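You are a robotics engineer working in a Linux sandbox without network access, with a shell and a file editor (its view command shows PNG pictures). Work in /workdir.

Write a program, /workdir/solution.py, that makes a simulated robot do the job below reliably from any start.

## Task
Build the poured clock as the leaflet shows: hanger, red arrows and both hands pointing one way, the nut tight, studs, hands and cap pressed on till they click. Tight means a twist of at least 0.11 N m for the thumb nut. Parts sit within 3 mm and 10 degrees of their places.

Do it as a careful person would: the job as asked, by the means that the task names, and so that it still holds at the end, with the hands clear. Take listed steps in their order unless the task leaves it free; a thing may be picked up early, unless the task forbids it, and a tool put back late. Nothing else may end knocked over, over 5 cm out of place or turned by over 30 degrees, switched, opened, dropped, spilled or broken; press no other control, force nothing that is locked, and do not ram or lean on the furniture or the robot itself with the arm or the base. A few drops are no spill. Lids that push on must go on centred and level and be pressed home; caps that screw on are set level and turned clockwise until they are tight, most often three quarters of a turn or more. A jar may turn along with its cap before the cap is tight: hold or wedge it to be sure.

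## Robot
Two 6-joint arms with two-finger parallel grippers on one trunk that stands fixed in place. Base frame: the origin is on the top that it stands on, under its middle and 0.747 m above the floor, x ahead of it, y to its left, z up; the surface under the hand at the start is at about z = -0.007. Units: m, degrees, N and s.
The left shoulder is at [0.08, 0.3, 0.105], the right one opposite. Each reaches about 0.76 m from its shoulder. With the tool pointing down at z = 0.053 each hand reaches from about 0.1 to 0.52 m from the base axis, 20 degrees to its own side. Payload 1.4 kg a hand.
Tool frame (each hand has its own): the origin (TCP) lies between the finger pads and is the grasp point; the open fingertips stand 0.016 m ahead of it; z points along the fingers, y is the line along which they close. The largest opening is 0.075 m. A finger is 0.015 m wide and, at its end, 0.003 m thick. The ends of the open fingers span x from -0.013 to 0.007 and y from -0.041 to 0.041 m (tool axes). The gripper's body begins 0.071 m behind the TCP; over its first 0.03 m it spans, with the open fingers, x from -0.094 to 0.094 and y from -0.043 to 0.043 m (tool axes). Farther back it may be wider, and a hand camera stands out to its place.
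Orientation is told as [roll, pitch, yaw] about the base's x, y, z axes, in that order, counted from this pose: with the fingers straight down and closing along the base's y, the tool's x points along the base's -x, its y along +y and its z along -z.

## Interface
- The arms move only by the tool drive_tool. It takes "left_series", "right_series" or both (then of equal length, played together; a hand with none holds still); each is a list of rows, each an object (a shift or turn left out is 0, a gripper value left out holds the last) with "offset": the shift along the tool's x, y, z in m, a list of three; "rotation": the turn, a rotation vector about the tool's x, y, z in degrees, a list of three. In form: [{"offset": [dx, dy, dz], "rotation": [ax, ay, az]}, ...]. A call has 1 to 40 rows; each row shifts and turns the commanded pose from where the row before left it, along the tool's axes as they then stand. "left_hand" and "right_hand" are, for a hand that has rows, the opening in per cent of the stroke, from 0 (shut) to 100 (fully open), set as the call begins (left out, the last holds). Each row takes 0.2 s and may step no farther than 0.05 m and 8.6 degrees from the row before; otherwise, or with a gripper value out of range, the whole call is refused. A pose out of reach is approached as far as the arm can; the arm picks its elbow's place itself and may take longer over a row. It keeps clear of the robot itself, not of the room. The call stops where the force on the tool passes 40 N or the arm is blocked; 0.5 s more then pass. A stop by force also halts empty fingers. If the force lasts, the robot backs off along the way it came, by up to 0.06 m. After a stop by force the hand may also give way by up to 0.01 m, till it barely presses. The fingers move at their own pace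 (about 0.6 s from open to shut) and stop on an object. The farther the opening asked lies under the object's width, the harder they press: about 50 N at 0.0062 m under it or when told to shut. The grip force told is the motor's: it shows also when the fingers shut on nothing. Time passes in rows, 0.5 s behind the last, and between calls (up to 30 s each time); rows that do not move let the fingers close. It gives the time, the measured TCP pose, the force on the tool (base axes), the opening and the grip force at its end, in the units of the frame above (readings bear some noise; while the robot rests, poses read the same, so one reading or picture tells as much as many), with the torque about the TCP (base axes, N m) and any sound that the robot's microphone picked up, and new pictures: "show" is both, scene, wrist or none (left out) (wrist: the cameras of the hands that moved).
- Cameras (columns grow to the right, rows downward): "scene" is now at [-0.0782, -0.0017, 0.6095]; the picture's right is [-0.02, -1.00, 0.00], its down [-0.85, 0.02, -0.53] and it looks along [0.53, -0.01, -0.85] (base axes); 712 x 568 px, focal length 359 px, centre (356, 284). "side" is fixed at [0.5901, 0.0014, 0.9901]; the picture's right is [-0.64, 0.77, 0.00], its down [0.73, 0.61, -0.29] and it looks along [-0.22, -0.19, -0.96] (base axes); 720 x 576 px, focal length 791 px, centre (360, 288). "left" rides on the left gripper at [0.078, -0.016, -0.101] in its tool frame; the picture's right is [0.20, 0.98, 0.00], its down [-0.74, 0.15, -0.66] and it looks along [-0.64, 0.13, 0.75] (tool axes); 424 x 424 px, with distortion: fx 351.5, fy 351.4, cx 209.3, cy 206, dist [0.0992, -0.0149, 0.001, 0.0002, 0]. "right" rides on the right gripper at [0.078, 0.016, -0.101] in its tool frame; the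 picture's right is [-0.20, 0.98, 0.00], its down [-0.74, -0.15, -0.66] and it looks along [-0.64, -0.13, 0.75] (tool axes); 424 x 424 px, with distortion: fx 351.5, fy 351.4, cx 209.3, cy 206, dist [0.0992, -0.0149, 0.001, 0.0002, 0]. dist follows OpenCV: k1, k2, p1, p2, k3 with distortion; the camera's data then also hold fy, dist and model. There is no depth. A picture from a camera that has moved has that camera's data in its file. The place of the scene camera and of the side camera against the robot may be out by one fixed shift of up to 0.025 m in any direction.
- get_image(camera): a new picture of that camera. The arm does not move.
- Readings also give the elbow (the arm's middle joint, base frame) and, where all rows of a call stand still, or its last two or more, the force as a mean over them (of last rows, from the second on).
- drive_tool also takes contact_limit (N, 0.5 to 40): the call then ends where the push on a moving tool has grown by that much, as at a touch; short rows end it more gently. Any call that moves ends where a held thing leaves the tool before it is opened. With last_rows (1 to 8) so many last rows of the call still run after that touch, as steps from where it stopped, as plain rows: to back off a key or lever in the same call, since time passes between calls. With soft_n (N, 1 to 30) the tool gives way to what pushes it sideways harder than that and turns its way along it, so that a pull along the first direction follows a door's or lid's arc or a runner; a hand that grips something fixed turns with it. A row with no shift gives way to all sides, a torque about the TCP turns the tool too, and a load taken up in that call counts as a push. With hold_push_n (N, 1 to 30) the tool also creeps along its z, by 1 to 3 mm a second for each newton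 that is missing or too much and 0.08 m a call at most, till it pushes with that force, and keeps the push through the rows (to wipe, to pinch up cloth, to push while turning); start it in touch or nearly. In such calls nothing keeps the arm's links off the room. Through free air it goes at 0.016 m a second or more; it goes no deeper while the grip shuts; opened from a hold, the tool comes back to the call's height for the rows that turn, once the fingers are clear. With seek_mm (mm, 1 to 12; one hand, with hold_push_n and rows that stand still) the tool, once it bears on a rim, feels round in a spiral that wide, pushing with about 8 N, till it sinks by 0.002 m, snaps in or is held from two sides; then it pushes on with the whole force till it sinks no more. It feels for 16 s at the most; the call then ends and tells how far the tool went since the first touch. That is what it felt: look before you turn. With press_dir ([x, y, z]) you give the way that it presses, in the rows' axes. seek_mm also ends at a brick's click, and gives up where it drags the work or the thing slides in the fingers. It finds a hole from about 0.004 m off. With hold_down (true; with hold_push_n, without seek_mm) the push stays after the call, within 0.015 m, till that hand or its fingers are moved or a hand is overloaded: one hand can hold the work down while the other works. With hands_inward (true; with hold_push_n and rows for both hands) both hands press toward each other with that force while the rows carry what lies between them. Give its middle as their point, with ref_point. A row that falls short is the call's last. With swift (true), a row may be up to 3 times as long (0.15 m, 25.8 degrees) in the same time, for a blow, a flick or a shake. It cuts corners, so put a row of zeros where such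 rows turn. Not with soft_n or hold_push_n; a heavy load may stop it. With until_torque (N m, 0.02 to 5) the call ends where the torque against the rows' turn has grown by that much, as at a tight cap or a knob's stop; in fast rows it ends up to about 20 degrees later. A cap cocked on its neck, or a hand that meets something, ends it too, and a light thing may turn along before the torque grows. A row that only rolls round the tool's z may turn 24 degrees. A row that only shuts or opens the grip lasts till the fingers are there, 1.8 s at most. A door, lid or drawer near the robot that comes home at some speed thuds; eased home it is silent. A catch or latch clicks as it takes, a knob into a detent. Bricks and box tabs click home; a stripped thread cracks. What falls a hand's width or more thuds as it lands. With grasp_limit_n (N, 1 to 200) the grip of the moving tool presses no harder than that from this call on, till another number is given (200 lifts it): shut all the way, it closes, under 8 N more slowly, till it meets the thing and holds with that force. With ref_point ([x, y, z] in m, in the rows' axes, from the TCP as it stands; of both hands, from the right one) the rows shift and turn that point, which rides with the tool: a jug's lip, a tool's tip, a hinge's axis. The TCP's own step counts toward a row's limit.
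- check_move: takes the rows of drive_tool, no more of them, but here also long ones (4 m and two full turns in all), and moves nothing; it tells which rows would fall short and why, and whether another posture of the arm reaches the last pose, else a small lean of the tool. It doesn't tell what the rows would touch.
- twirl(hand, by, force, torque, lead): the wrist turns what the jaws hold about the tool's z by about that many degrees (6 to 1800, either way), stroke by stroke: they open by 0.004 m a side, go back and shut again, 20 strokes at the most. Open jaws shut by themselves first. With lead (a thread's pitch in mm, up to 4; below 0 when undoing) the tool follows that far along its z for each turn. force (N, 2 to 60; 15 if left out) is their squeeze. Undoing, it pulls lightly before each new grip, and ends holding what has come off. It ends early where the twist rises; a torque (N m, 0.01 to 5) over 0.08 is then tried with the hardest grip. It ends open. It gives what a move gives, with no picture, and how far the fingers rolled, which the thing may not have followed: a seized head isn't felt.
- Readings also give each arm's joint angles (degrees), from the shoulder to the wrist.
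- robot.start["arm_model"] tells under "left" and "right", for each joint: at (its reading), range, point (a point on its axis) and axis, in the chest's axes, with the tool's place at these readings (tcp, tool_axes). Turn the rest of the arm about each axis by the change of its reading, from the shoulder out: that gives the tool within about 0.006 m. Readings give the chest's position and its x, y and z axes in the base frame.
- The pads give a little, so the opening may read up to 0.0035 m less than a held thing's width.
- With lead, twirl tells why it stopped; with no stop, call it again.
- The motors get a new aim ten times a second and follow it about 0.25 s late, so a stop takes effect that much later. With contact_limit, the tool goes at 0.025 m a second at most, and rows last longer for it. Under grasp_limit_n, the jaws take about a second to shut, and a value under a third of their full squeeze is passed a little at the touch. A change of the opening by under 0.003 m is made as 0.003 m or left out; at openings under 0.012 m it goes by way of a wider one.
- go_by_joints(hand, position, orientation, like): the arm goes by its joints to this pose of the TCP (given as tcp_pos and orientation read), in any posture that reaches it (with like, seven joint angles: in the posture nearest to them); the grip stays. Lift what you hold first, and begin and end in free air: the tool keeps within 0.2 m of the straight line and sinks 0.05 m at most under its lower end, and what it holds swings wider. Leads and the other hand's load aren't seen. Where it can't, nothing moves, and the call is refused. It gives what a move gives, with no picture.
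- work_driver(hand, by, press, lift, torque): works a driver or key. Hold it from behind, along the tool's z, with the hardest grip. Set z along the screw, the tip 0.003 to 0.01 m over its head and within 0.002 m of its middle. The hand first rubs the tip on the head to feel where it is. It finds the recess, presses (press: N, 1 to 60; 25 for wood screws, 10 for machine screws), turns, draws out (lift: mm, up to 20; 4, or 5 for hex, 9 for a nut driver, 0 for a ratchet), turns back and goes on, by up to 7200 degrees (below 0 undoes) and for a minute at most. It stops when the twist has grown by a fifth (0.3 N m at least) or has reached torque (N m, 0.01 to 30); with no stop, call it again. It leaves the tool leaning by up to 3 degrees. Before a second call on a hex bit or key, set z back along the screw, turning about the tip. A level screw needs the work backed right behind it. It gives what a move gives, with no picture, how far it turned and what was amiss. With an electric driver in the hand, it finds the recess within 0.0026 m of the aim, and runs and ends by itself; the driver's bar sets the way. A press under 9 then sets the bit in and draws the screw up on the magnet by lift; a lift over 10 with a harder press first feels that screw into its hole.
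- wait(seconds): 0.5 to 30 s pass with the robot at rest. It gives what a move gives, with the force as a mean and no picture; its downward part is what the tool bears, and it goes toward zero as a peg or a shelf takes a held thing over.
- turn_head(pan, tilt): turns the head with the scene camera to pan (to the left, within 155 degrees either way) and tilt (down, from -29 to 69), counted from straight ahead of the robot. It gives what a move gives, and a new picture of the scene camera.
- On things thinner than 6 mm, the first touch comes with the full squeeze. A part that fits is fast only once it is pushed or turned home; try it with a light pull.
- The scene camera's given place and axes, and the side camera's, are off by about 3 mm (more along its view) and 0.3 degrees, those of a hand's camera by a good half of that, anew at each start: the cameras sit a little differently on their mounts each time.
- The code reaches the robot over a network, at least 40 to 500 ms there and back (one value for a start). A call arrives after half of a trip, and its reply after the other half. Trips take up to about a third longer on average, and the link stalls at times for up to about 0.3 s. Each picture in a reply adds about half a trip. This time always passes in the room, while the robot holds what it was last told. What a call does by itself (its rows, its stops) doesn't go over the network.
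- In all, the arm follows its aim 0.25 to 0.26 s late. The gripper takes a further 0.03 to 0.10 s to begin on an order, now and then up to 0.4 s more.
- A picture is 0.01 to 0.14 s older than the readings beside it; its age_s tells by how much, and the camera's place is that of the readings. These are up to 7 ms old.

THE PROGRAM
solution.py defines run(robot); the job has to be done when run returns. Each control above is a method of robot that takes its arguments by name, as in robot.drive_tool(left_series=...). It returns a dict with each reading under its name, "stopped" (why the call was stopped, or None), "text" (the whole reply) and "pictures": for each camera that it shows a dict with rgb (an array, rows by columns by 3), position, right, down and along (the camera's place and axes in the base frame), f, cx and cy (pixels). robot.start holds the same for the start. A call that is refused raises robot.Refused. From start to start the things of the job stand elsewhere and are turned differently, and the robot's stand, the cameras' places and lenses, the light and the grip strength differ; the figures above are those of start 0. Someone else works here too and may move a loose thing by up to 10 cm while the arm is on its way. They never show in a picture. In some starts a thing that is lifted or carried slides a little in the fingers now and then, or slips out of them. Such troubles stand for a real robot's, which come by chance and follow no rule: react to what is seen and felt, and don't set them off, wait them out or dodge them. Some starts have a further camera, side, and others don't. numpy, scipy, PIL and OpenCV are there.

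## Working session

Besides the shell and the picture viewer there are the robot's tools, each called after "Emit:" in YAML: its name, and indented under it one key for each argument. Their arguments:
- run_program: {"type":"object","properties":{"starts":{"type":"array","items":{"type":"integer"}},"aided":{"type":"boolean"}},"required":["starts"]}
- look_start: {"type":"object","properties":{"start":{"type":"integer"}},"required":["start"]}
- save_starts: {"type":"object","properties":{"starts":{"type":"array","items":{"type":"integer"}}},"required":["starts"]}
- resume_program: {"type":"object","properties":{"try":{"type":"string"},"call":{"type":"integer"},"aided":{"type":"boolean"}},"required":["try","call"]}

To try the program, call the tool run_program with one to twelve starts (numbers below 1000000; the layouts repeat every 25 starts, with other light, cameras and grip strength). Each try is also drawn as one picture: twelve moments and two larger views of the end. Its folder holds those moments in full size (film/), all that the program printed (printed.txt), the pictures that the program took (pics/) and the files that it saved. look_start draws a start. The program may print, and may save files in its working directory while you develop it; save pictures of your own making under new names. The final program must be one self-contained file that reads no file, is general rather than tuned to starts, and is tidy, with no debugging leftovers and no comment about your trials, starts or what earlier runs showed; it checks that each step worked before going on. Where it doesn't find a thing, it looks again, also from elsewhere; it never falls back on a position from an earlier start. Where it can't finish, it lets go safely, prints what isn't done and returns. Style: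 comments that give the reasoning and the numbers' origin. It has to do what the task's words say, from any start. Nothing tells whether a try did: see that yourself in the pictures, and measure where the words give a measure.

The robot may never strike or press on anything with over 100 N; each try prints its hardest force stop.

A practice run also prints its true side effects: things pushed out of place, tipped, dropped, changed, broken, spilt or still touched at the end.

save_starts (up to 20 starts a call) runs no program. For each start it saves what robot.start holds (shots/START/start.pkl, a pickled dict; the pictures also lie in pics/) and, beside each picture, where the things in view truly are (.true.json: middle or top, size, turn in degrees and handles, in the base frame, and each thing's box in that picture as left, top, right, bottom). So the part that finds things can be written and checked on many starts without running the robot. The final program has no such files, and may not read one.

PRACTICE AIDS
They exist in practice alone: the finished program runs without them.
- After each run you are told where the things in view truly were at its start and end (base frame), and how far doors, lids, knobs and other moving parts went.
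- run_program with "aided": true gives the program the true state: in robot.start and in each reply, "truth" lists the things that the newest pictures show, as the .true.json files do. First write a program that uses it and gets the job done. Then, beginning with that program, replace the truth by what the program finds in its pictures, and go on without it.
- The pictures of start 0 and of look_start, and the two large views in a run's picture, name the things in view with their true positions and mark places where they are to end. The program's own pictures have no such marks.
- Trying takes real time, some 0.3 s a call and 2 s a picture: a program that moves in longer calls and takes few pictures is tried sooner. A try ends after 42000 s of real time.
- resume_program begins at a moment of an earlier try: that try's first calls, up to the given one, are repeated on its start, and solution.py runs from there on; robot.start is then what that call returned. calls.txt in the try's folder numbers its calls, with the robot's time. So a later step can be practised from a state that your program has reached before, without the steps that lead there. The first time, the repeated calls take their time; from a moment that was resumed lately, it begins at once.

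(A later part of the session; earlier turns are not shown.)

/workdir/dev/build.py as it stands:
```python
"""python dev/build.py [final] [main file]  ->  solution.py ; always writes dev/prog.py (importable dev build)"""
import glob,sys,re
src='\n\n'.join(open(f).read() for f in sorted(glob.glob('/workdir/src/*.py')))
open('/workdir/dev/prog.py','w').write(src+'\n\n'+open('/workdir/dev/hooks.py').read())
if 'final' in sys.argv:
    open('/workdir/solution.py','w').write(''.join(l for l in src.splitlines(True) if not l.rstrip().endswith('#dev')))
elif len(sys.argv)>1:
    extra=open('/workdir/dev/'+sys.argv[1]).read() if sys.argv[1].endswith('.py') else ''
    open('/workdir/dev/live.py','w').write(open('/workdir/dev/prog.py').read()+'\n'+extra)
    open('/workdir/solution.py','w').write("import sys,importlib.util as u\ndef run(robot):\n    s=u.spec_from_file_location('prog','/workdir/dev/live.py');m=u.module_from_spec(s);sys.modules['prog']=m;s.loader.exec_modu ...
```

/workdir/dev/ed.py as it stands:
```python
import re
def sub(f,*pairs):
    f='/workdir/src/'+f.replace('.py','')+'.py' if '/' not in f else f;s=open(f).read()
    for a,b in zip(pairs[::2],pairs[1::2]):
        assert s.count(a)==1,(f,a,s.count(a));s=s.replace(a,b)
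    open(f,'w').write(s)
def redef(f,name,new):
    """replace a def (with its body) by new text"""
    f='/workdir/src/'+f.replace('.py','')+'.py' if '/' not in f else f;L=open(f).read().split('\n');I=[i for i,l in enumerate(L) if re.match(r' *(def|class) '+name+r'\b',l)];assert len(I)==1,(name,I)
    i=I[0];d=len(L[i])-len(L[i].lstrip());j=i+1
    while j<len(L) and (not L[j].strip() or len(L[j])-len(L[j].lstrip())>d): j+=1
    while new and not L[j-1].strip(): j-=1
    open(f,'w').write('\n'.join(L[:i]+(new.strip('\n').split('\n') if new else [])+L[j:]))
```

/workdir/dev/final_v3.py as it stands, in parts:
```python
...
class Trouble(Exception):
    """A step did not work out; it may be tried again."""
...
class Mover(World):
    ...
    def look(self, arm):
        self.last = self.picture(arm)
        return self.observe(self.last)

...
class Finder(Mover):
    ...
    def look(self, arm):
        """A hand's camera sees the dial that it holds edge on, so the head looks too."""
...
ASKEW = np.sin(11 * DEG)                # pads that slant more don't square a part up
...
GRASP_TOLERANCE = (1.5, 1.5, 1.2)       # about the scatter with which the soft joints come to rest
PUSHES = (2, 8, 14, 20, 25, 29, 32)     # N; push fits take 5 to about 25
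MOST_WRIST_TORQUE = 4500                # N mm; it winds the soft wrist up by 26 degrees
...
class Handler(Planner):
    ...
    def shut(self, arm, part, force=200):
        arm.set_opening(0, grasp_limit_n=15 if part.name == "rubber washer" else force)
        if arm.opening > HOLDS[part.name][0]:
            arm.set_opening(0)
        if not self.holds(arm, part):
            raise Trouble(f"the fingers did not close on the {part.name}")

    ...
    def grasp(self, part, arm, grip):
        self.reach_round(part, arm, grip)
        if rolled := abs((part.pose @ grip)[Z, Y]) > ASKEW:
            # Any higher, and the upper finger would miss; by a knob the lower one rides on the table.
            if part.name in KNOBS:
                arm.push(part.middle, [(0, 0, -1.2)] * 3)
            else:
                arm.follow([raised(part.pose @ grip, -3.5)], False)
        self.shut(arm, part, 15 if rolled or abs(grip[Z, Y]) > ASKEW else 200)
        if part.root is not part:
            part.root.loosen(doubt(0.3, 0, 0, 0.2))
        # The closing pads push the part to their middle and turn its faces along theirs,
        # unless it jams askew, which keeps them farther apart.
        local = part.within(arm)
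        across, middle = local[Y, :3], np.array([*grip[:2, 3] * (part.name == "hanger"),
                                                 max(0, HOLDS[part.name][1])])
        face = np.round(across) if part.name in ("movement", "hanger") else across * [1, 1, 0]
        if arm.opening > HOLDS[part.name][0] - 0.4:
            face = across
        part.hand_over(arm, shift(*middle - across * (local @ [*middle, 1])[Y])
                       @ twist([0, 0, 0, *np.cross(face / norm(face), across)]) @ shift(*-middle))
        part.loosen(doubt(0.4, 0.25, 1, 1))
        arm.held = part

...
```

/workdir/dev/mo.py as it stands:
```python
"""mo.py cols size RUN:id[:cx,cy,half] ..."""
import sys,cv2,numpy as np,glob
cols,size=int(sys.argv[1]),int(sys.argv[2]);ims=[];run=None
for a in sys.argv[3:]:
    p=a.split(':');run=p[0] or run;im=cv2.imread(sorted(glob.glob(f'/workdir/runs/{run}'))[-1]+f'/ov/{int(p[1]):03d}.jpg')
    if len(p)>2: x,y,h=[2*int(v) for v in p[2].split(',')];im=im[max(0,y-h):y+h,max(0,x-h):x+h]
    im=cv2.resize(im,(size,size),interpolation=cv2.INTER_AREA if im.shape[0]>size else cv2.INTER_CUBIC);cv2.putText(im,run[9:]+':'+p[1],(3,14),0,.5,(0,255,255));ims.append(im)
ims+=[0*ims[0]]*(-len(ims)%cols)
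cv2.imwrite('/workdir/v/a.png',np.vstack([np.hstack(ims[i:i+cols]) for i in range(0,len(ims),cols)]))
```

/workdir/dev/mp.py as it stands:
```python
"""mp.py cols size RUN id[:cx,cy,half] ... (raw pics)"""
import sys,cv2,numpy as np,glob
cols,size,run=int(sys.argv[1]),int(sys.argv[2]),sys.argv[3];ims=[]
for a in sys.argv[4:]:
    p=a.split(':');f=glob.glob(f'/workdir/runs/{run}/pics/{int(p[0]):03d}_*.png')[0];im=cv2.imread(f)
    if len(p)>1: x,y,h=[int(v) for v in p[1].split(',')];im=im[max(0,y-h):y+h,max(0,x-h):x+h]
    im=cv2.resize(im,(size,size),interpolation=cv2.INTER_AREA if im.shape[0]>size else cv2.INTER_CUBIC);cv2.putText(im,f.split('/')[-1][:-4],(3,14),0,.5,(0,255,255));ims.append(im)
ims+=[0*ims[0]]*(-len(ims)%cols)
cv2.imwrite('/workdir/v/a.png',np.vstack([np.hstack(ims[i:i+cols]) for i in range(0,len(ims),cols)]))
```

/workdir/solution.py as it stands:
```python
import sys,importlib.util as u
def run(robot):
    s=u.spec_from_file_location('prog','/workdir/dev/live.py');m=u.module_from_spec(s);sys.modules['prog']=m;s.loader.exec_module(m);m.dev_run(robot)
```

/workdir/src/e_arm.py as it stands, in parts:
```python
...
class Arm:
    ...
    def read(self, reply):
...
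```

```bash
cd /workdir/dev; ./E mp.py 4 380 102_start194 171 175 176 177 178 248 250 253; ls ../runs/102_start194; cat ../src/h_search.py
```

```text
calls.txt
ck
film
film.png
log.txt
moves.pkl
ov
pics
printed.txt
solution.py
# ------------------------------------------------------------------ finding the kit

BIG = ("holder", "board", "dial", "movement")       # the head camera can make these out
PANS = (0, 40, -40)                                 # together these views take in the table


class Finder(Mover):
    def __init__(self, robot):
        super().__init__(robot)
        self.kit = {name: self.new(name) for name in SHAPES if name != "stud"}
        self.studs = [self.new("stud") for _ in range(4)]
        for name, (x, y, angle) in ON_BOARD.items():
            self.kit[name].put(self.kit["board"], shift(x, y, 18) @ turn(Z, angle),
                               doubt(0.6, 0.15, 0.3, 1))
        self.specks = []                # where small parts may be: odds against, name, point
        self.tried = []                 # and the places that have been looked at
        self.failed = []                # arms and tool poses with which taking the part went wrong
        self.done = []                  # the parts that are in their places
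        self.pulled = False             # the board has been pulled nearer
        self.unsure = False             # something went wrong, so things may have moved

    def calibrate_camera(self, arm):
        """The fingers' outline tells how the camera sits on the gripper."""
        picture = self.picture(arm)
        fingers = Thing(self.belief, "fingers", finger_outline(arm.opening))
        fingers.put(arm, np.eye(4), doubt(0.05, 0.05))
        log_picture(self, picture)  #dev
        picture.clear[:] = 1
        return self.fit(picture, fingers)

    def head_picture(self, pan, tilt=52):
        self.head.loosen(doubt(0, 0, 0.05, 0.03))
        return self.picture(None, self.robot.turn_head(pan=pan, tilt=tilt)["pictures"]["scene"])

    def look(self, arm):
        """A hand's camera sees the dial that it holds edge on, so the head looks too."""
        seen = set()
        if arm.held is self.kit["dial"]:
            x, y, _ = arm.held.middle
            pan, tilt = np.arctan2([y, 570], [x + 80, np.hypot(x + 80, y)]) / DEG
            picture = self.head_picture(5 * round(pan / 5), min(5 * round(tilt / 5), 65))
            seen = self.observe(picture, BIG[:3])
        return seen | super().look(arm)

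    def survey(self):
        """Finds everything. Both hands look at the big things, which calibrates the arms."""
        for arm in self.arms:
            self.calibrate_camera(arm)
            arm.drive(self.route(arm, PARKED, STROKE)[0], 24)
            self.calibrate_camera(arm)
        pictures = [self.head_picture(pan) for pan in PANS]
        self.note_top(pictures)
        big, sure = [self.kit[name] for name in BIG], set()
        for picture, thing in itertools.product(pictures, big):
            if not thing.parent:
                self.find(picture, thing)
        leaflet = self.kit["leaflet"]   # no hand looks at it, so the best picture has to do
        self.find(max(pictures, key=lambda picture: self.find(picture, leaflet)), leaflet)
        self.note_top(pictures)         # the leaflet tells where the walls are
        for arm, (thing, roll) in itertools.product(self.arms, zip(big, (0, 50, -50, 0))):
            if thing.parent and (norm(thing.pose[:2, 3] - arm.axis) < 620 or thing is big[0]):
                seen = self.view(thing.pose[:3, 3], 270, roll=roll, arms=[arm])
                sure |= {other for other in big if self.is_shown(other, seen)}
        for thing in big:
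            if thing not in sure:
                self.locate(thing)
        self.note_top(pictures)         # the head camera's shift is known by now
        self.note_puck()
        for picture, knob in itertools.product(pictures, (self.studs[0], self.kit["cap"])):
            self.note_specks(picture, knob)
        log("specks", [(round(a, 1), b, c.round()) for a, b, c in self.specks])  #dev
        for knob in self.studs + [self.kit["cap"]]:
            with contextlib.suppress(Trouble):      # it is looked for again when it is needed
                self.locate(knob)
        log_truth(*big)  #dev

    def note_puck(self):
        """The dial lies on a puck, which it hides."""
        self.kit["puck"].put(self.kit["dial"], shift(z=-35), doubt(2))
        self.kit["puck"].hand_over(self.table)

    def is_shown(self, thing, seen):
        """Whether the things just seen bear out where this one is. A begun clock speaks for
        the holder, which it hides and of which the leaflet has drawings."""
        if thing.name == "holder" and self.done:
            return any(other.name in BIG and other.rests_on(thing) for other in seen)
        return thing in seen and self.read_arrow(self.last, thing)

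    def confirm(self, thing, arm=None):
        """Whether a close view, first from where that arm is, shows the thing in its place.
        The last two are from its sides, since the shaft can hide an arrow or a blade."""
        if arm and self.is_shown(thing, self.look(arm)):
            return True
        distance, sides = 270 if thing.name in BIG else 175, thing.pose[:3, :2].T
        return any(self.is_shown(thing, self.view(thing.middle, distance, slant, across=across))
                   for slant, across in zip((35, 55, 20, 40), [*np.zeros((2, 3)), *sides]))

    def lookouts(self, near):
        """Pictures from ever farther afield: round a point, by the head, all over the table."""
        views = [(near, distance, 30) for distance in (230, 400) if near is not None] + [None]
        views += [(thing.middle * (1 + 60 / norm(thing.middle)), 250, 20)    # hidden from the head
                  for thing in self.placed() if thing.name in BIG and thing.root is thing]
        for reach, angles in ((150, (-90, -45, 0, 45, 90)), (480, (-45, 0, 45, 90))):
            for arm, angle in itertools.product(self.arms, angles):
                spot = arm.axis + reach * turn(Z, arm.side * angle * DEG)[:2, X]
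                views.append(([*spot, 0], 400, 30, 0, [arm]))
        for view in views:
            if view is None:
                for arm in self.arms:
                    self.park(arm)
                yield from map(self.head_picture, PANS)
            elif self.on_top(view[0]):
                self.view(*view)
                if self.last:
                    yield self.last

    def locate(self, thing):
        """Makes sure of where a thing is: someone may have moved it, or it may have fallen."""
        if thing.root is not thing:
            self.locate(thing.root)
        may_topple = thing.name in KNOBS and thing.root is not self.kit["holder"]
        self.sought = thing
        in_place, self.sought = thing.parent and not may_topple and self.confirm(thing), None
        if in_place:
            return
        near, thing.parent = thing.middle if thing.parent else None, None
        if near is not None:
            self.specks, self.tried = [(0, thing.name, near)] * may_topple, []
        if self.try_specks(thing):
            return
        for picture in self.lookouts(near):
            if thing.name not in BIG:
                self.note_specks(picture, thing)
                if self.try_specks(thing):
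                    return
            elif self.find(picture, thing) and self.confirm(thing):
                if thing.name == "dial":
                    self.note_puck()
                log_truth(thing)  #dev
                return
            thing.parent = None
        raise Trouble(f"the {thing.name} is nowhere to be seen")

    def find_specks(self, picture, thing):
        """Patches of a small part's colour and size that nothing known accounts for: the odds
        against each, and its place."""
        relief, view, placed = self.relief(), inv(picture.camera.pose), self.placed()
        colour, known, dial = thing.shape.spots[0, 3], [], self.kit["dial"]
        for other, pose in placed.items():
            spots = other.shape.spots
            known.append(apply(pose, spots[(spots[:, 3] == colour) & (spots[:, 4] > 0), :3]))
        known = picture.project(apply(view, np.concatenate(known)))
        robot = self.robot_shape()
        if isinstance(picture.camera.parent, Arm):      # the head's pictures have the arms masked
            for hull in self.arm_hulls(self.arms[0])[:3] + self.arm_hulls(self.arms[1])[:3]:
                robot.solid(hull)
        blockers = [(robot, np.eye(4))] + [(other.shape, pose) for other, pose in placed.items()
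                                           if other.name == "leaflet"]
        for pixel, area in zip(*picture.patches(thing)):
            ray = picture.on_level(np.tile(pixel, (23, 1)), self.table.pose[Z, 3] + np.c_[52:6:-2])
            # It may lie on anything that the ray passes closely over, or on the table behind.
            ground = relief.height(ray, 0)
            likely = np.diff(ray[:, Z] - 9.1 < ground, prepend=0) > 0
            likely[-1] = ground[-1] < self.table.pose[Z, 3] + 1
            for point in ray[likely]:
                scale = picture.focal[0] / apply(view, point[None])[0, Z]
                size = area / scale ** 2 / ConvexHull(thing.shape.corners[:, :2]).volume / 1.27
                # On the dial, the smallest patches are its pattern.
                if (0.08 < size < 3.5 and self.on_top(point)
                        and (norm(known - pixel, axis=1) > 6 * scale + 3).all()
                        and not hidden(point[None], picture.camera.pose[:3, 3], blockers)
                        and (size > 0.35 or self.support(point, thing)[0] is not dial)):
                    yield abs(np.log(size)) + min((point - ray[-1])[Z] / 16, 1), point

    def note_specks(self, picture, thing):
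        for odds, point in self.find_specks(picture, thing):
            odds += 1.5 * sum(norm(point - place) < 14 for place in self.tried)
            if odds < 3.3:
                self.specks.append((odds, thing.name, point))

    def speck_near(self, thing, point, within):
        """The place of a patch like the thing in the newest picture, if one is near the point."""
        specks = [(odds + norm(place - point) / 10, *place)
                  for odds, place in (self.find_specks(self.last, thing) if self.last else [])
                  if norm(place - point) < within and odds < 2]
        return specks and min(specks)[1:]

    def try_specks(self, thing):
        """Looks at the likeliest places. A drop of paint can pass for a knob from one side,
        and a knob on its side for an upright one, so a look from elsewhere decides."""
        for _ in range(10):
            specks = [speck for speck in self.specks if speck[1] == thing.name]
            if not specks:
                break
            point = min(specks, key=lambda speck: speck[0])[2]
            self.specks = [speck for speck in self.specks
                           if speck[1] != thing.name or norm(speck[2] - point) > 14]
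            self.tried.append(point)
            self.view(point, 170, 25)
            if place := self.speck_near(thing, point, 25):
                favours = self.identify(thing, np.array(place))
            elif self.last:             # someone may have moved it in the meantime
                self.note_specks(self.last, thing)
            if thing.parent:
                point, thing.parent = thing.middle, None
                for slant, roll in ((65, 60), (45, -60)):       # the first may show it in shadow
                    self.view(point, 140, slant, roll)
                    if self.last:
                        self.identify(thing, point, favours)
                    if thing.parent:
                        log_truth(thing)  #dev
                        return True
                    if not self.speck_near(thing, point, 8):
                        break
        return False

    def tell_ends(self, knob):
        """Only from its side can one see which way round a knob lies."""
        point, axis, parent = knob.middle, knob.pose[:3, Z], knob.parent
        local, knob.parent = knob.within(parent), None
        self.view(point, 150, 25, across=axis)
        if self.last:
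            self.identify(knob, point)
        if not knob.parent:
            knob.put(parent, local, doubt(1.5, 0.15, 0.3, 10, local))
        log_truth(knob)  #dev

    def identify(self, thing, point, favours=0.0):
        """Places the thing if the newest picture shows it in line with the point, lying in any
        way. Gives how much worse than the best each of the ways fits."""
        pixel = self.last.project(apply(inv(self.last.camera.pose), point[None]))
        (parent, z), choices = self.support(point, thing), []
        length = np.ptp(thing.shape.corners[:, Y])
        for lying in resting_poses(thing):
            middle = apply(lying, thing.shape.middle[None])[0]
            spot = self.last.on_level(pixel, z + middle[Z])[0, :2]
            place = upright(inv(parent.pose) @ shift(*spot, z))
            any_way = thing.name in ROUND and abs(lying[Z, Z]) > 0.9
            sigmas = doubt(length / 7, 0.15, 0.3, 0 if any_way else 15, lying)
            choices += [(parent, place @ turn(Z, angle * DEG) @ shift(*-middle[:2]) @ lying, sigmas)
                        for angle in range(0, 360, 360 if any_way else 30)]
        for hole in HOLES if thing.name == "stud" and parent is self.kit["dial"] else []:
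            if norm((parent.pose @ hole)[:2, 3] - point[:2]) < 9:
                cocked = shift(-2.4, 0, 4.3) @ turn(Y, 32 * DEG)        # with its pin in the hole
                choices += [(parent, hole @ way @ cocked, doubt(1, 1, 7))
                            for way in turn(Z, np.arange(0, 360, 45) * DEG)]
        favours = np.resize(favours, len(choices))
        if thing.name in KNOBS:
            # Seen end on, one that lies looks like one that stands, as most of them do.
            ups = [local[Z, Z] for _, local, _ in choices]
            favours += np.interp(ups, (-1, -0.7, 0, 0.9, 1), (0.08, -0.05, 0, 0, 0.12))
        merits = self.try_poses(self.last, thing, choices, favours)
        if merits.max() < (1.6 if thing.name in KNOBS else 1.05):
            thing.parent = None
        return np.maximum(merits - merits.max(), -0.3)

    def support(self, point, without):
        """What a small thing at this place lies on, and the height of that."""
        best = self.table, self.table.pose[Z, 3]
        for thing, pose in self.placed().items():
            if thing.name in (*BIG, "puck") and thing is not without and thing.rests_on(self.table):
                for planes, corners in thing.shape.solids:
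                    top = corners[:, Z].max()
                    inside = planes @ [*apply(inv(pose), point[None])[0, :2], top - 1, 1]
                    wide = np.ptp(corners[:, :2], axis=0).min() > 20
                    if wide and inside.max() < 0 and pose[Z, 3] + top > best[1]:
                        best = thing, pose[Z, 3] + top
        return bestTraceback (most recent call last):
  File "/workdir/dev/mp.py", line 5, in <module>
    p=a.split(':');f=glob.glob(f'/workdir/runs/{run}/pics/{int(p[0]):03d}_*.png')[0];im=cv2.imread(f)
                     ~~~~~~~~~~~~~~~~~~~~~~~~~~~~~~~~~~~~~~~~~~~~~~~~~~~~~~~~~~~~^^^
IndexError: list index out of range
```

View /workdir/v/a.png

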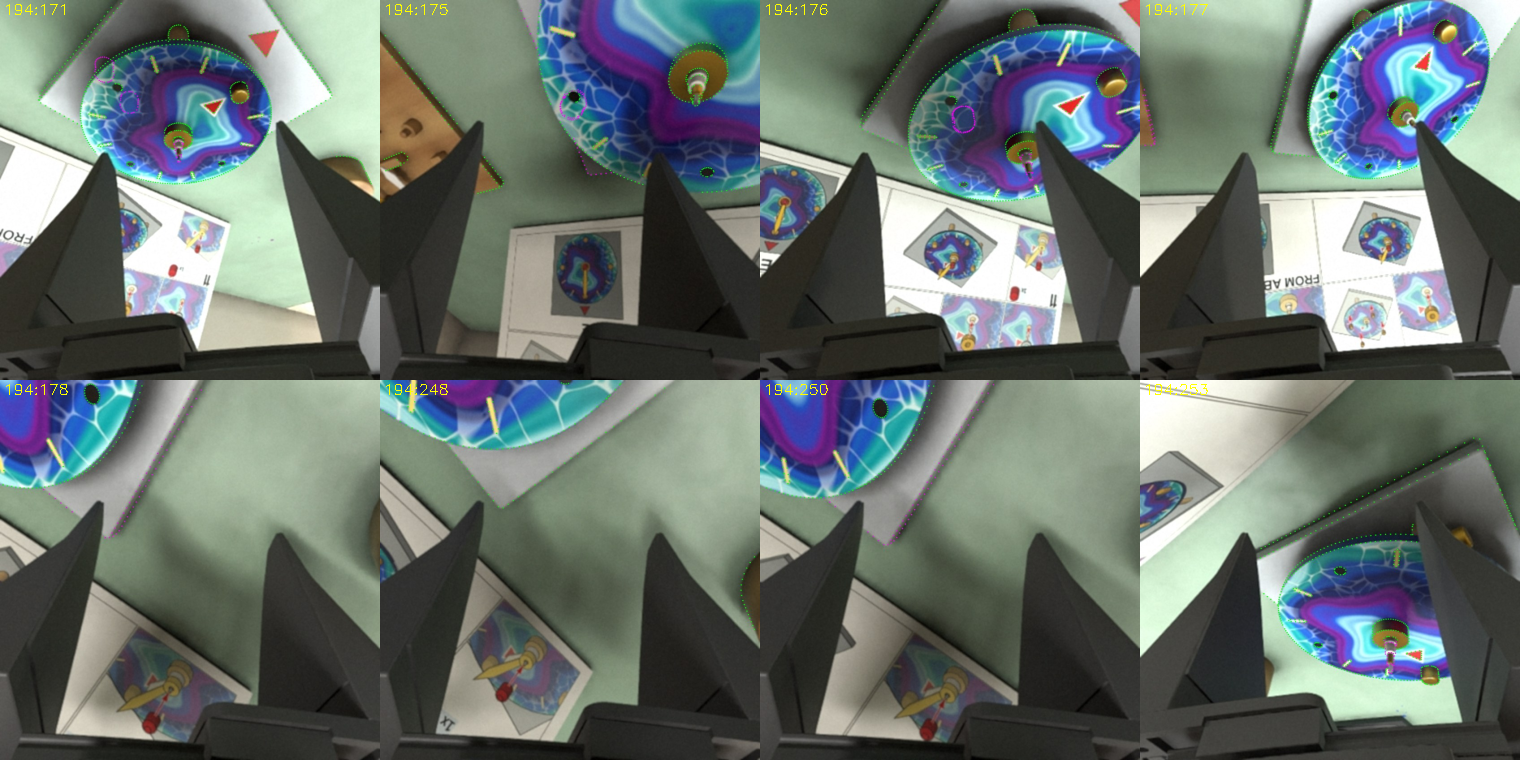

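```bash
cd /workdir/dev; ls ../runs/102_start194/pics | wc -l; ls ../runs/102_start194/pics | tail -3; ./E mo.py 4 380 102_start194:171 :175 :176 :177 :178 :248 :250 :253
```

```text
628
963_right.png
965_right.json
965_right.png
```

View /workdir/v/a.png

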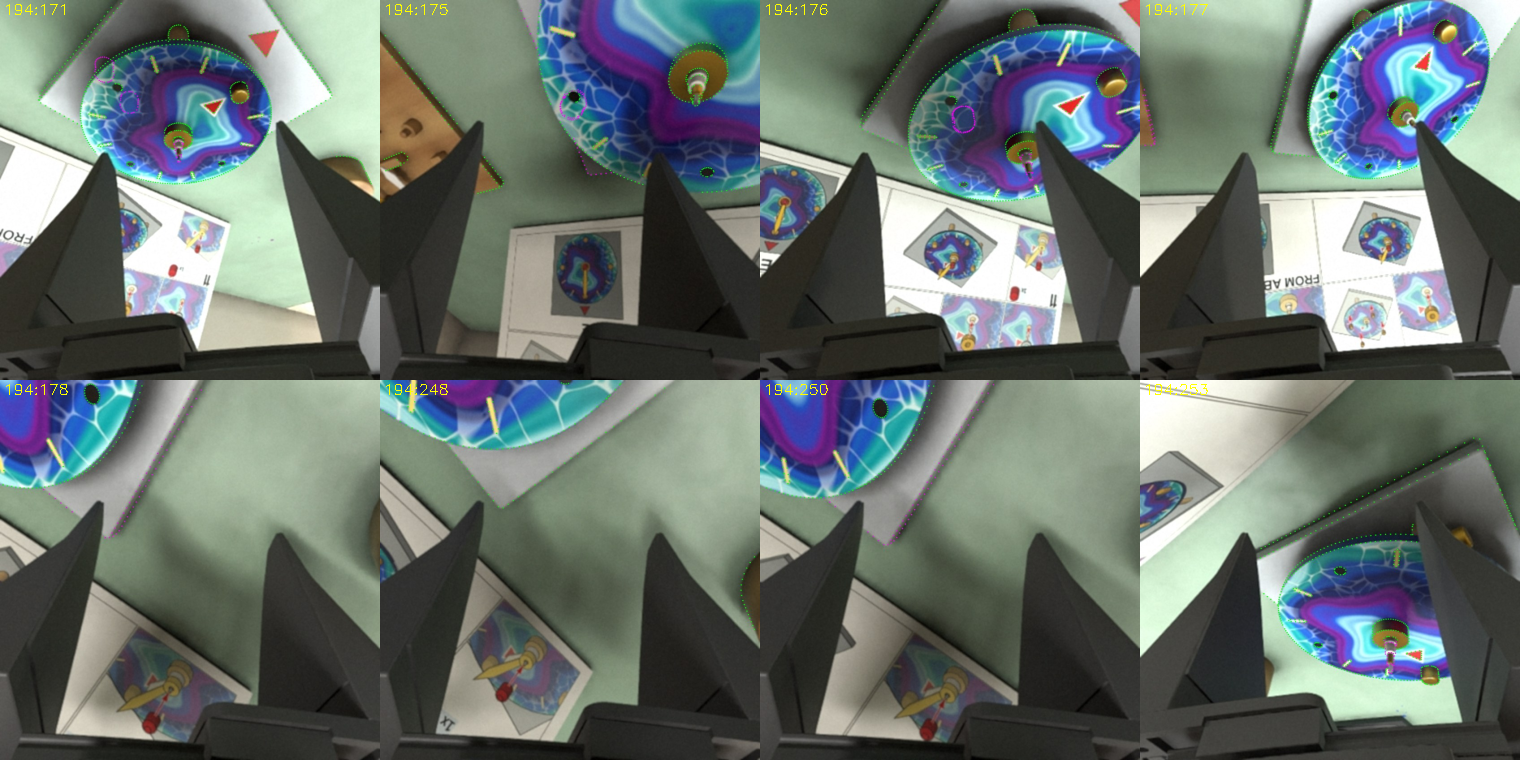

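```bash
cd /workdir/runs; for d in 08[0-9]_* 09[0-9]_* 10[0-9]_*; do if [ -f $d/printed.txt ]; then n=$(wc -l < $d/calls.txt); if [ $n -gt 150 ]; then s=$(grep -h "has left the fingers" $d/printed.txt | sed 's/the \(.*\) has left.*/\1/' | tr '\n' ','); e=$(grep -h "clock is built\|Stopping" $d/printed.txt | cut -c1-70); echo "$d|$s|$e"; fi; fi; done > /tmp/all.txt; wc -l /tmp/all.txt; echo slips; awk -F'|' '$2!=""' /tmp/all.txt; echo fails without slips;  awk -F'|' '$2=="" && $3!~/built/' /tmp/all.txt
```

```text
107 /tmp/all.txt
slips
086_start123|hanger,|The clock is built.
091_start140|stud,|The clock is built.
101_start193|movement,stud,|The clock is built.
101_start195|stud,|The clock is built.
102_start194|stud,|Stopping: the stud could not be put in its place.
102_start240|minute hand,|Stopping: the minute hand could not be put in its place.
fails without slips
090_start129||
093_start209||Stopping: the stud could not be put in its place.
094_start164||Stopping: the dial could not be put in its place.
094_start170||Stopping: the stud could not be put in its place.
095_start164||
095_start19||
098_start219||Stopping: the cap could not be put in its place.
101_start194||Stopping: the stud could not be put in its place.
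```

```bash
cd /workdir/dev; ./E mo.py 4 380 102_start240:266 :268 :270 :273 :280 :286 :294 :296; grep -n "TRUE minute\|^plan\|^== " ../runs/102_start240/log.txt | tail -22 | cut -c1-160; grep -n "def resting_poses" -A28 ../src/*.py | cut -d- -f3-
```

```text
785:plan scoop 21.0 48.0 0.5 8.0
799:== held stud call 585 real 1355s cpu 90s
800:plan stud right lean 48 way 35 tip 0 cost 3.5 pick 1.6 19 stations
819:== put stud call 605 real 1385s cpu 94s
820:plan stud right lean 16 way 4 tip 0 cost 0.9 pick 0.3 1 stations
833:== held stud call 615 real 1396s cpu 96s
855:== put stud call 631 real 1438s cpu 97s
856:plan hour hand right lean 40 way 22 tip 0 cost 6.6 pick 1.1 1 stations
869:== held hour hand call 640 real 1449s cpu 99s
894:== put hour hand call 656 real 1487s cpu 101s
895:plan minute hand right lean 48 way 23 tip 0 cost 14.1 pick 2.5 7 stations
922:== trouble call 674 real 1504s cpu 104s
931:plan minute hand right lean 48 way 23 tip 0 cost 17.1 pick 2.5 7 stations
961:   TRUE minute hand [ 701. -334.   52.] z [48. 56.] yaw 138.0 tilt 3 | est [ 707.3 -332.    51.5] yaw 138.8 tilt 1.2
962:== held minute hand call 703 real 1536s cpu 109s
965:== trouble call 706 real 1539s cpu 109s
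976:plan minute hand right lean 12 way 18 tip 0 cost 5.2 pick 1.2 1 stations
980:== trouble call 718 real 1556s cpu 111s
991:plan minute hand right lean 4 way 25 tip 8 cost 6.2 pick 1.2 1 stations
1006:   TRUE minute hand [ 411. -516.   22.] z [17. 28.] yaw -72.0 tilt 176 | est [ 417.3 -516.3   21.3] yaw 108.4 tilt 12.0
1007:== held minute hand call 739 real 1581s cpu 115s
1072:== trouble call 773 real 1702s cpu 121s
../src/b_shapes.py:255:def resting_poses(thing):
    """How a thing can rest on a level face: upright, a knob also on its side or head, and the
    cap on its bevel."""
    if thing.name not in KNOBS:
        return [np.eye(4)]
    height = thing.shape.corners[:, Z].max()
    ways = [(height / 2, 0), (6, 90), (height / 2, 180)] + [(6.5, 135)] * (thing.name == "cap")
    return [shift(z=z) @ turn(Y, tilt * DEG) @ shift(z=-height / 2) for z, tilt in ways]
```

View /workdir/v/a.png

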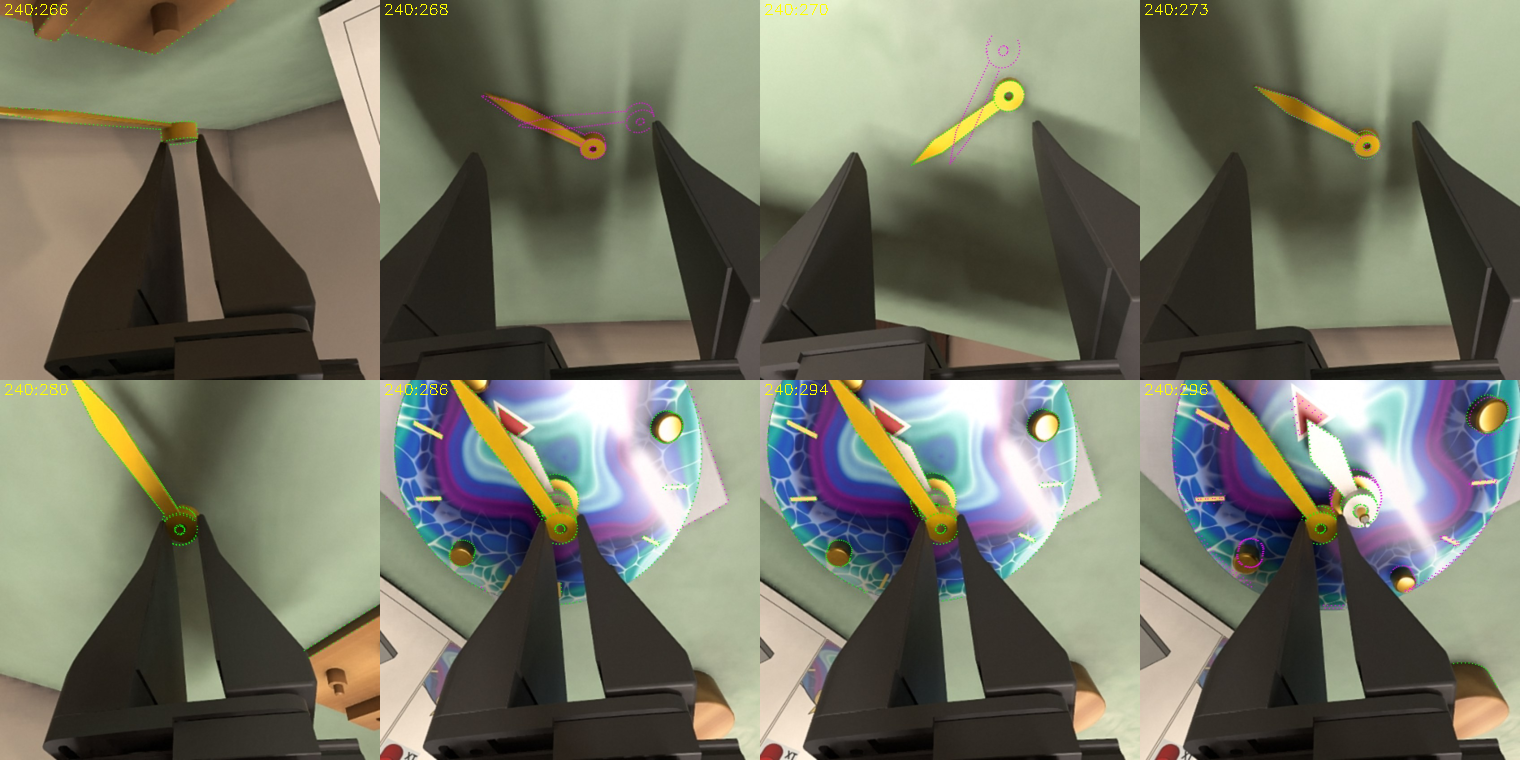

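```bash
cd /workdir/dev; ./E <<'X'
import glob,re,collections,numpy as np
rows=collections.defaultdict(list)
for f in sorted(glob.glob('/workdir/runs/0[89]*/log.txt')+glob.glob('/workdir/runs/1*/log.txt')):
    L=open(f).read().split('\n')
    for i,l in enumerate(L):
        if 'in hand' in l:
            v=np.array(re.findall(r'-?[\d.]+(?:e[-+]\d+)?',l),float)
            name=[m for m in L[i:i+4] if m.startswith('== held')]
            if not name: continue
            name=re.search(r'held (.*) call',name[0])[1]
            # the last miss and the creep while shutting
            j=max(k for k in range(i) if 'miss' in L[k])
            miss=np.array(re.findall(r'-?[\d.]+(?:e[-+]\d+)?',L[j]),float)
            zs=lambda s:np.array(re.search(r'at \[(.*?)\]',s)[1].split(),float)
            before=[m for m in L[:j] if m.startswith('  c')][-1]
            sh=[m for m in L[j:i] if m.startswith('  c') and "_hand': 0.0" in m]
            if not sh: continue
            high=zs(sh[-1])[2]-zs(before)[2]-miss[2]
            nxt=next((m for m in L[i+3:] if m.startswith('== ') or m.startswith('TROUBLE')),'')
            rows[name].append((high,v[2],f.split('/')[-2],nxt[:100] if nxt.startswith('TROUBLE') else ''))
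for n,r in rows.items():
    h=np.array([x[0] for x in r]);z=np.array([x[1] for x in r])
    print(n,len(r),'high',np.percentile(h,[1,10,50,90,99]).round(1),'in hand z',np.percentile(z,[1,10,50,90,99]).round(1))
    for x in sorted(r,key=lambda x:-x[0])[:4]+[x for x in r if x[3]]: print('    ',round(x[0],1),x[1],x[2],x[3])
X
grep -n "^HOLDS" -B3 -A14 ../src/*.py | cut -d- -f3- | cut -c1-120
```

```text
movement 88 high [-1.6 -1.2 -0.5  0.5  0.8] in hand z [-0.6 -0.4  0.4  1.1  1.4]
     0.9 -0.55 097_start179 
     0.7 -0.08 099_start219 
     0.6 -0.53 094_start160 
     0.6 -0.47 089_start135 
     -0.2 0.24 086_start110 TROUBLE the holder is not seen where it should be
     -1.2 1.11 097_start188 TROUBLE the holder is not seen where it should be
     -0.8 0.56 101_start193 TROUBLE the left arm stopped: stopped in row 5 (left hand): the held thing left the tool; the comman
hanger 105 high [-1.9 -1.3 -0.3  1.1  3.1] in hand z [-1.8 -0.9  0.4  1.2  1.5]
     3.2 -0.53 091_start140 
     3.2 -3.02 086_start123 
     2.3 -0.4 094_start166 
     1.8 -0.61 094_start162 
rubber washer 83 high [-2.3 -1.1  0.1  1.1  2.1] in hand z [-1.6 -0.7  0.2  1.1  2.1]
     2.4 -1.25 101_start194 
     2.1 -1.06 102_start243 
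     1.7 -1.92 102_start240 
     1.5 -1.57 101_start196 
steel washer 82 high [-2.3 -1.2 -0.3  0.8  1.6] in hand z [-0.9 -0.5  0.5  1.2  1.5]
     2.2 -0.6 096_start170 
     1.5 -0.49 089_start129 
     1.4 -0.11 089_start138 
     1.3 0.1 094_start170 
thumb nut 82 high [-1.5 -1.1 -0.3  0.7  1.4] in hand z [-1.9 -0.4  0.4  1.4  1.7]
     1.7 -1.32 089_start138 
     1.4 -1.45 096_start176 
     1.3 0.3 089_start146 
     1.0 -0.59 096_start175 
stud 359 high [-2.7 -1.3 -0.2  1.   2.3] in hand z [-1.4 -0.7  0.4  1.4  2.7]
     4.5 0.36 101_start197 
     2.9 -1.23 102_start247 
     2.5 -1.16 094_start163 
     2.3 0.48 089_start128 
     -4.1 2.54 091_start140 TROUBLE the right arm stopped: stopped in row 19 (right hand): the held thing left the tool; the com
     0.0 0.79 101_start194 TROUBLE the stud is not seen where it was set down
     -2.8 3.03 101_start195 TROUBLE the right arm stopped: stopped in row 2 (right hand): the held thing left the tool; the comm
     1.2 -1.11 102_start194 TROUBLE the right arm stopped: stopped in row 11 (right hand): the held thing left the tool; the com
hour hand 86 high [-1.5 -1.   0.2  1.5  3.2] in hand z [-1.6 -0.8 -0.   1.1  1.6]
     4.1 -0.01 094_start166 
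     3.1 -0.43 091_start140 
     3.1 -0.31 091_start150 
     2.6 -0.32 096_start157 
     1.6 -0.44 089_start127 TROUBLE the holder is not seen where it should be
     0.6 -0.54 089_start127 TROUBLE the hour hand does not go into its place
minute hand 95 high [-1.8 -0.7  0.2  1.5  4. ] in hand z [-2.2 -1.   0.1  0.8  1.4]
     6.6 -0.66 091_start140 
     3.8 -2.7 102_start240 TROUBLE the right arm stopped: stopped in row 11 (right hand): the held thing left the tool; the com
     3.2 0.59 089_start146 
     2.7 -0.68 094_start166 
     3.8 -2.7 102_start240 TROUBLE the right arm stopped: stopped in row 11 (right hand): the held thing left the tool; the com
     1.1 -0.94 102_start240 TROUBLE the minute hand went down beside its place
cap 87 high [-1.6 -1.  -0.1  0.9  1.4] in hand z [-1.4 -0.9  0.3  1.   1.4]
     1.8 -1.7 099_start219 
     1.4 -1.24 100_start219 
     1.3 -1.36 097_start182 
     1.1 -1.22 102_start244 
# ------------------------------------------------------------------ choosing grips

# For each part: its width between the pads, and the height on it at which it is held.
0.3),
         "dial": (5, 2.5), "steel washer": (20, -1), "thumb nut": (22.5, 3), "stud": (12, 11),
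         "hour hand": (15, 4.8), "minute hand": (15, 4.8), "cap": (12, 6), "board": (24, 14.5)}
TURNS = turn(Z, np.arange(0, 360, 10) * DEG)
REGRASP = 4                             # the cost of setting a part down to take it anew
ASKEW = np.sin(11 * DEG)                # pads that slant more don't square a part up
FAR = 655                               # from an arm's axis, where the usual grips grow unsure
MOST_PULL = 42                          # the board may end 50 mm out of place
CREEP = 3 * DEG                         # the nut mostly drags hanger and dial this far clockwise
RIM_WAY = 38                            # the fingers come at the dial's rim from this far
RIM_DROP = 9.5                          # and this far over it, to keep the lower one off the table


def gap_for(name):
    """The opening with which the fingers go round a part."""
```

```bash
cd /workdir/dev; ./E <<'X'
from ed import *
sub('j_handling','''        self.shut(arm, part, 15 if rolled or abs(grip[Z, Y]) > ASKEW else 200)
''','''        self.shut(arm, part, 15 if rolled or abs(grip[Z, Y]) > ASKEW else 200)
        # A stretched arm creeps while the fingers shut. Has the part come up with them?
        if not rolled and (arm.pose - part.pose @ grip)[Z, 3] > SHALLOW:
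            self.look(arm)
            if (arm.pose - part.pose @ grip)[Z, 3] > SHALLOW:
                raise Trouble(f"the fingers have only the very top of the {part.name}")
''','''PUSHES = (2,''','''SHALLOW = 2.5                           # so much too high, the pads keep about 1 mm of a hub
PUSHES = (2,''')
X
python build.py final && python lint.py; wc ../solution.py; cp ../solution.py ../keep/final_v3.py; rm -rf ../keep/src_v3; cp -r ../src ../keep/src_v3; cd ../runs; rm -rf 102_start194/{ov,pics} 102_start240/pics; head -30 ../solution.py
```

```text
unused globals ['_', 'run']
unused methods []
attrs never read []
unknown attrs ['copy']
2788 lines; >100: []
  2787  18021 147070 ../solution.py
"""Builds the poured clock of the leaflet.

The arms are soft and their readings are some degrees out, while the parts fit within
tenths of a millimetre. So one Kalman filter keeps the errors of both arms and of the
cameras together with the poses of all things, and every picture updates it by fitting the
things' edges. Each part is brought over its seat by that filter, finds the last half
millimetre by touch, and is looked at again before the next one is taken.

Lengths are millimetres and angles radians, except at the robot's interface.
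"""
import contextlib
import copy
import itertools
import re

import cv2
import numpy as np
from numpy.linalg import inv, norm
from scipy.spatial import ConvexHull, QhullError
from scipy.spatial.transform import Rotation

DEG = np.pi / 180
X, Y, Z = range(3)


class Trouble(Exception):
    """A step did not work out; it may be tried again."""


class Stopped(Trouble):
```

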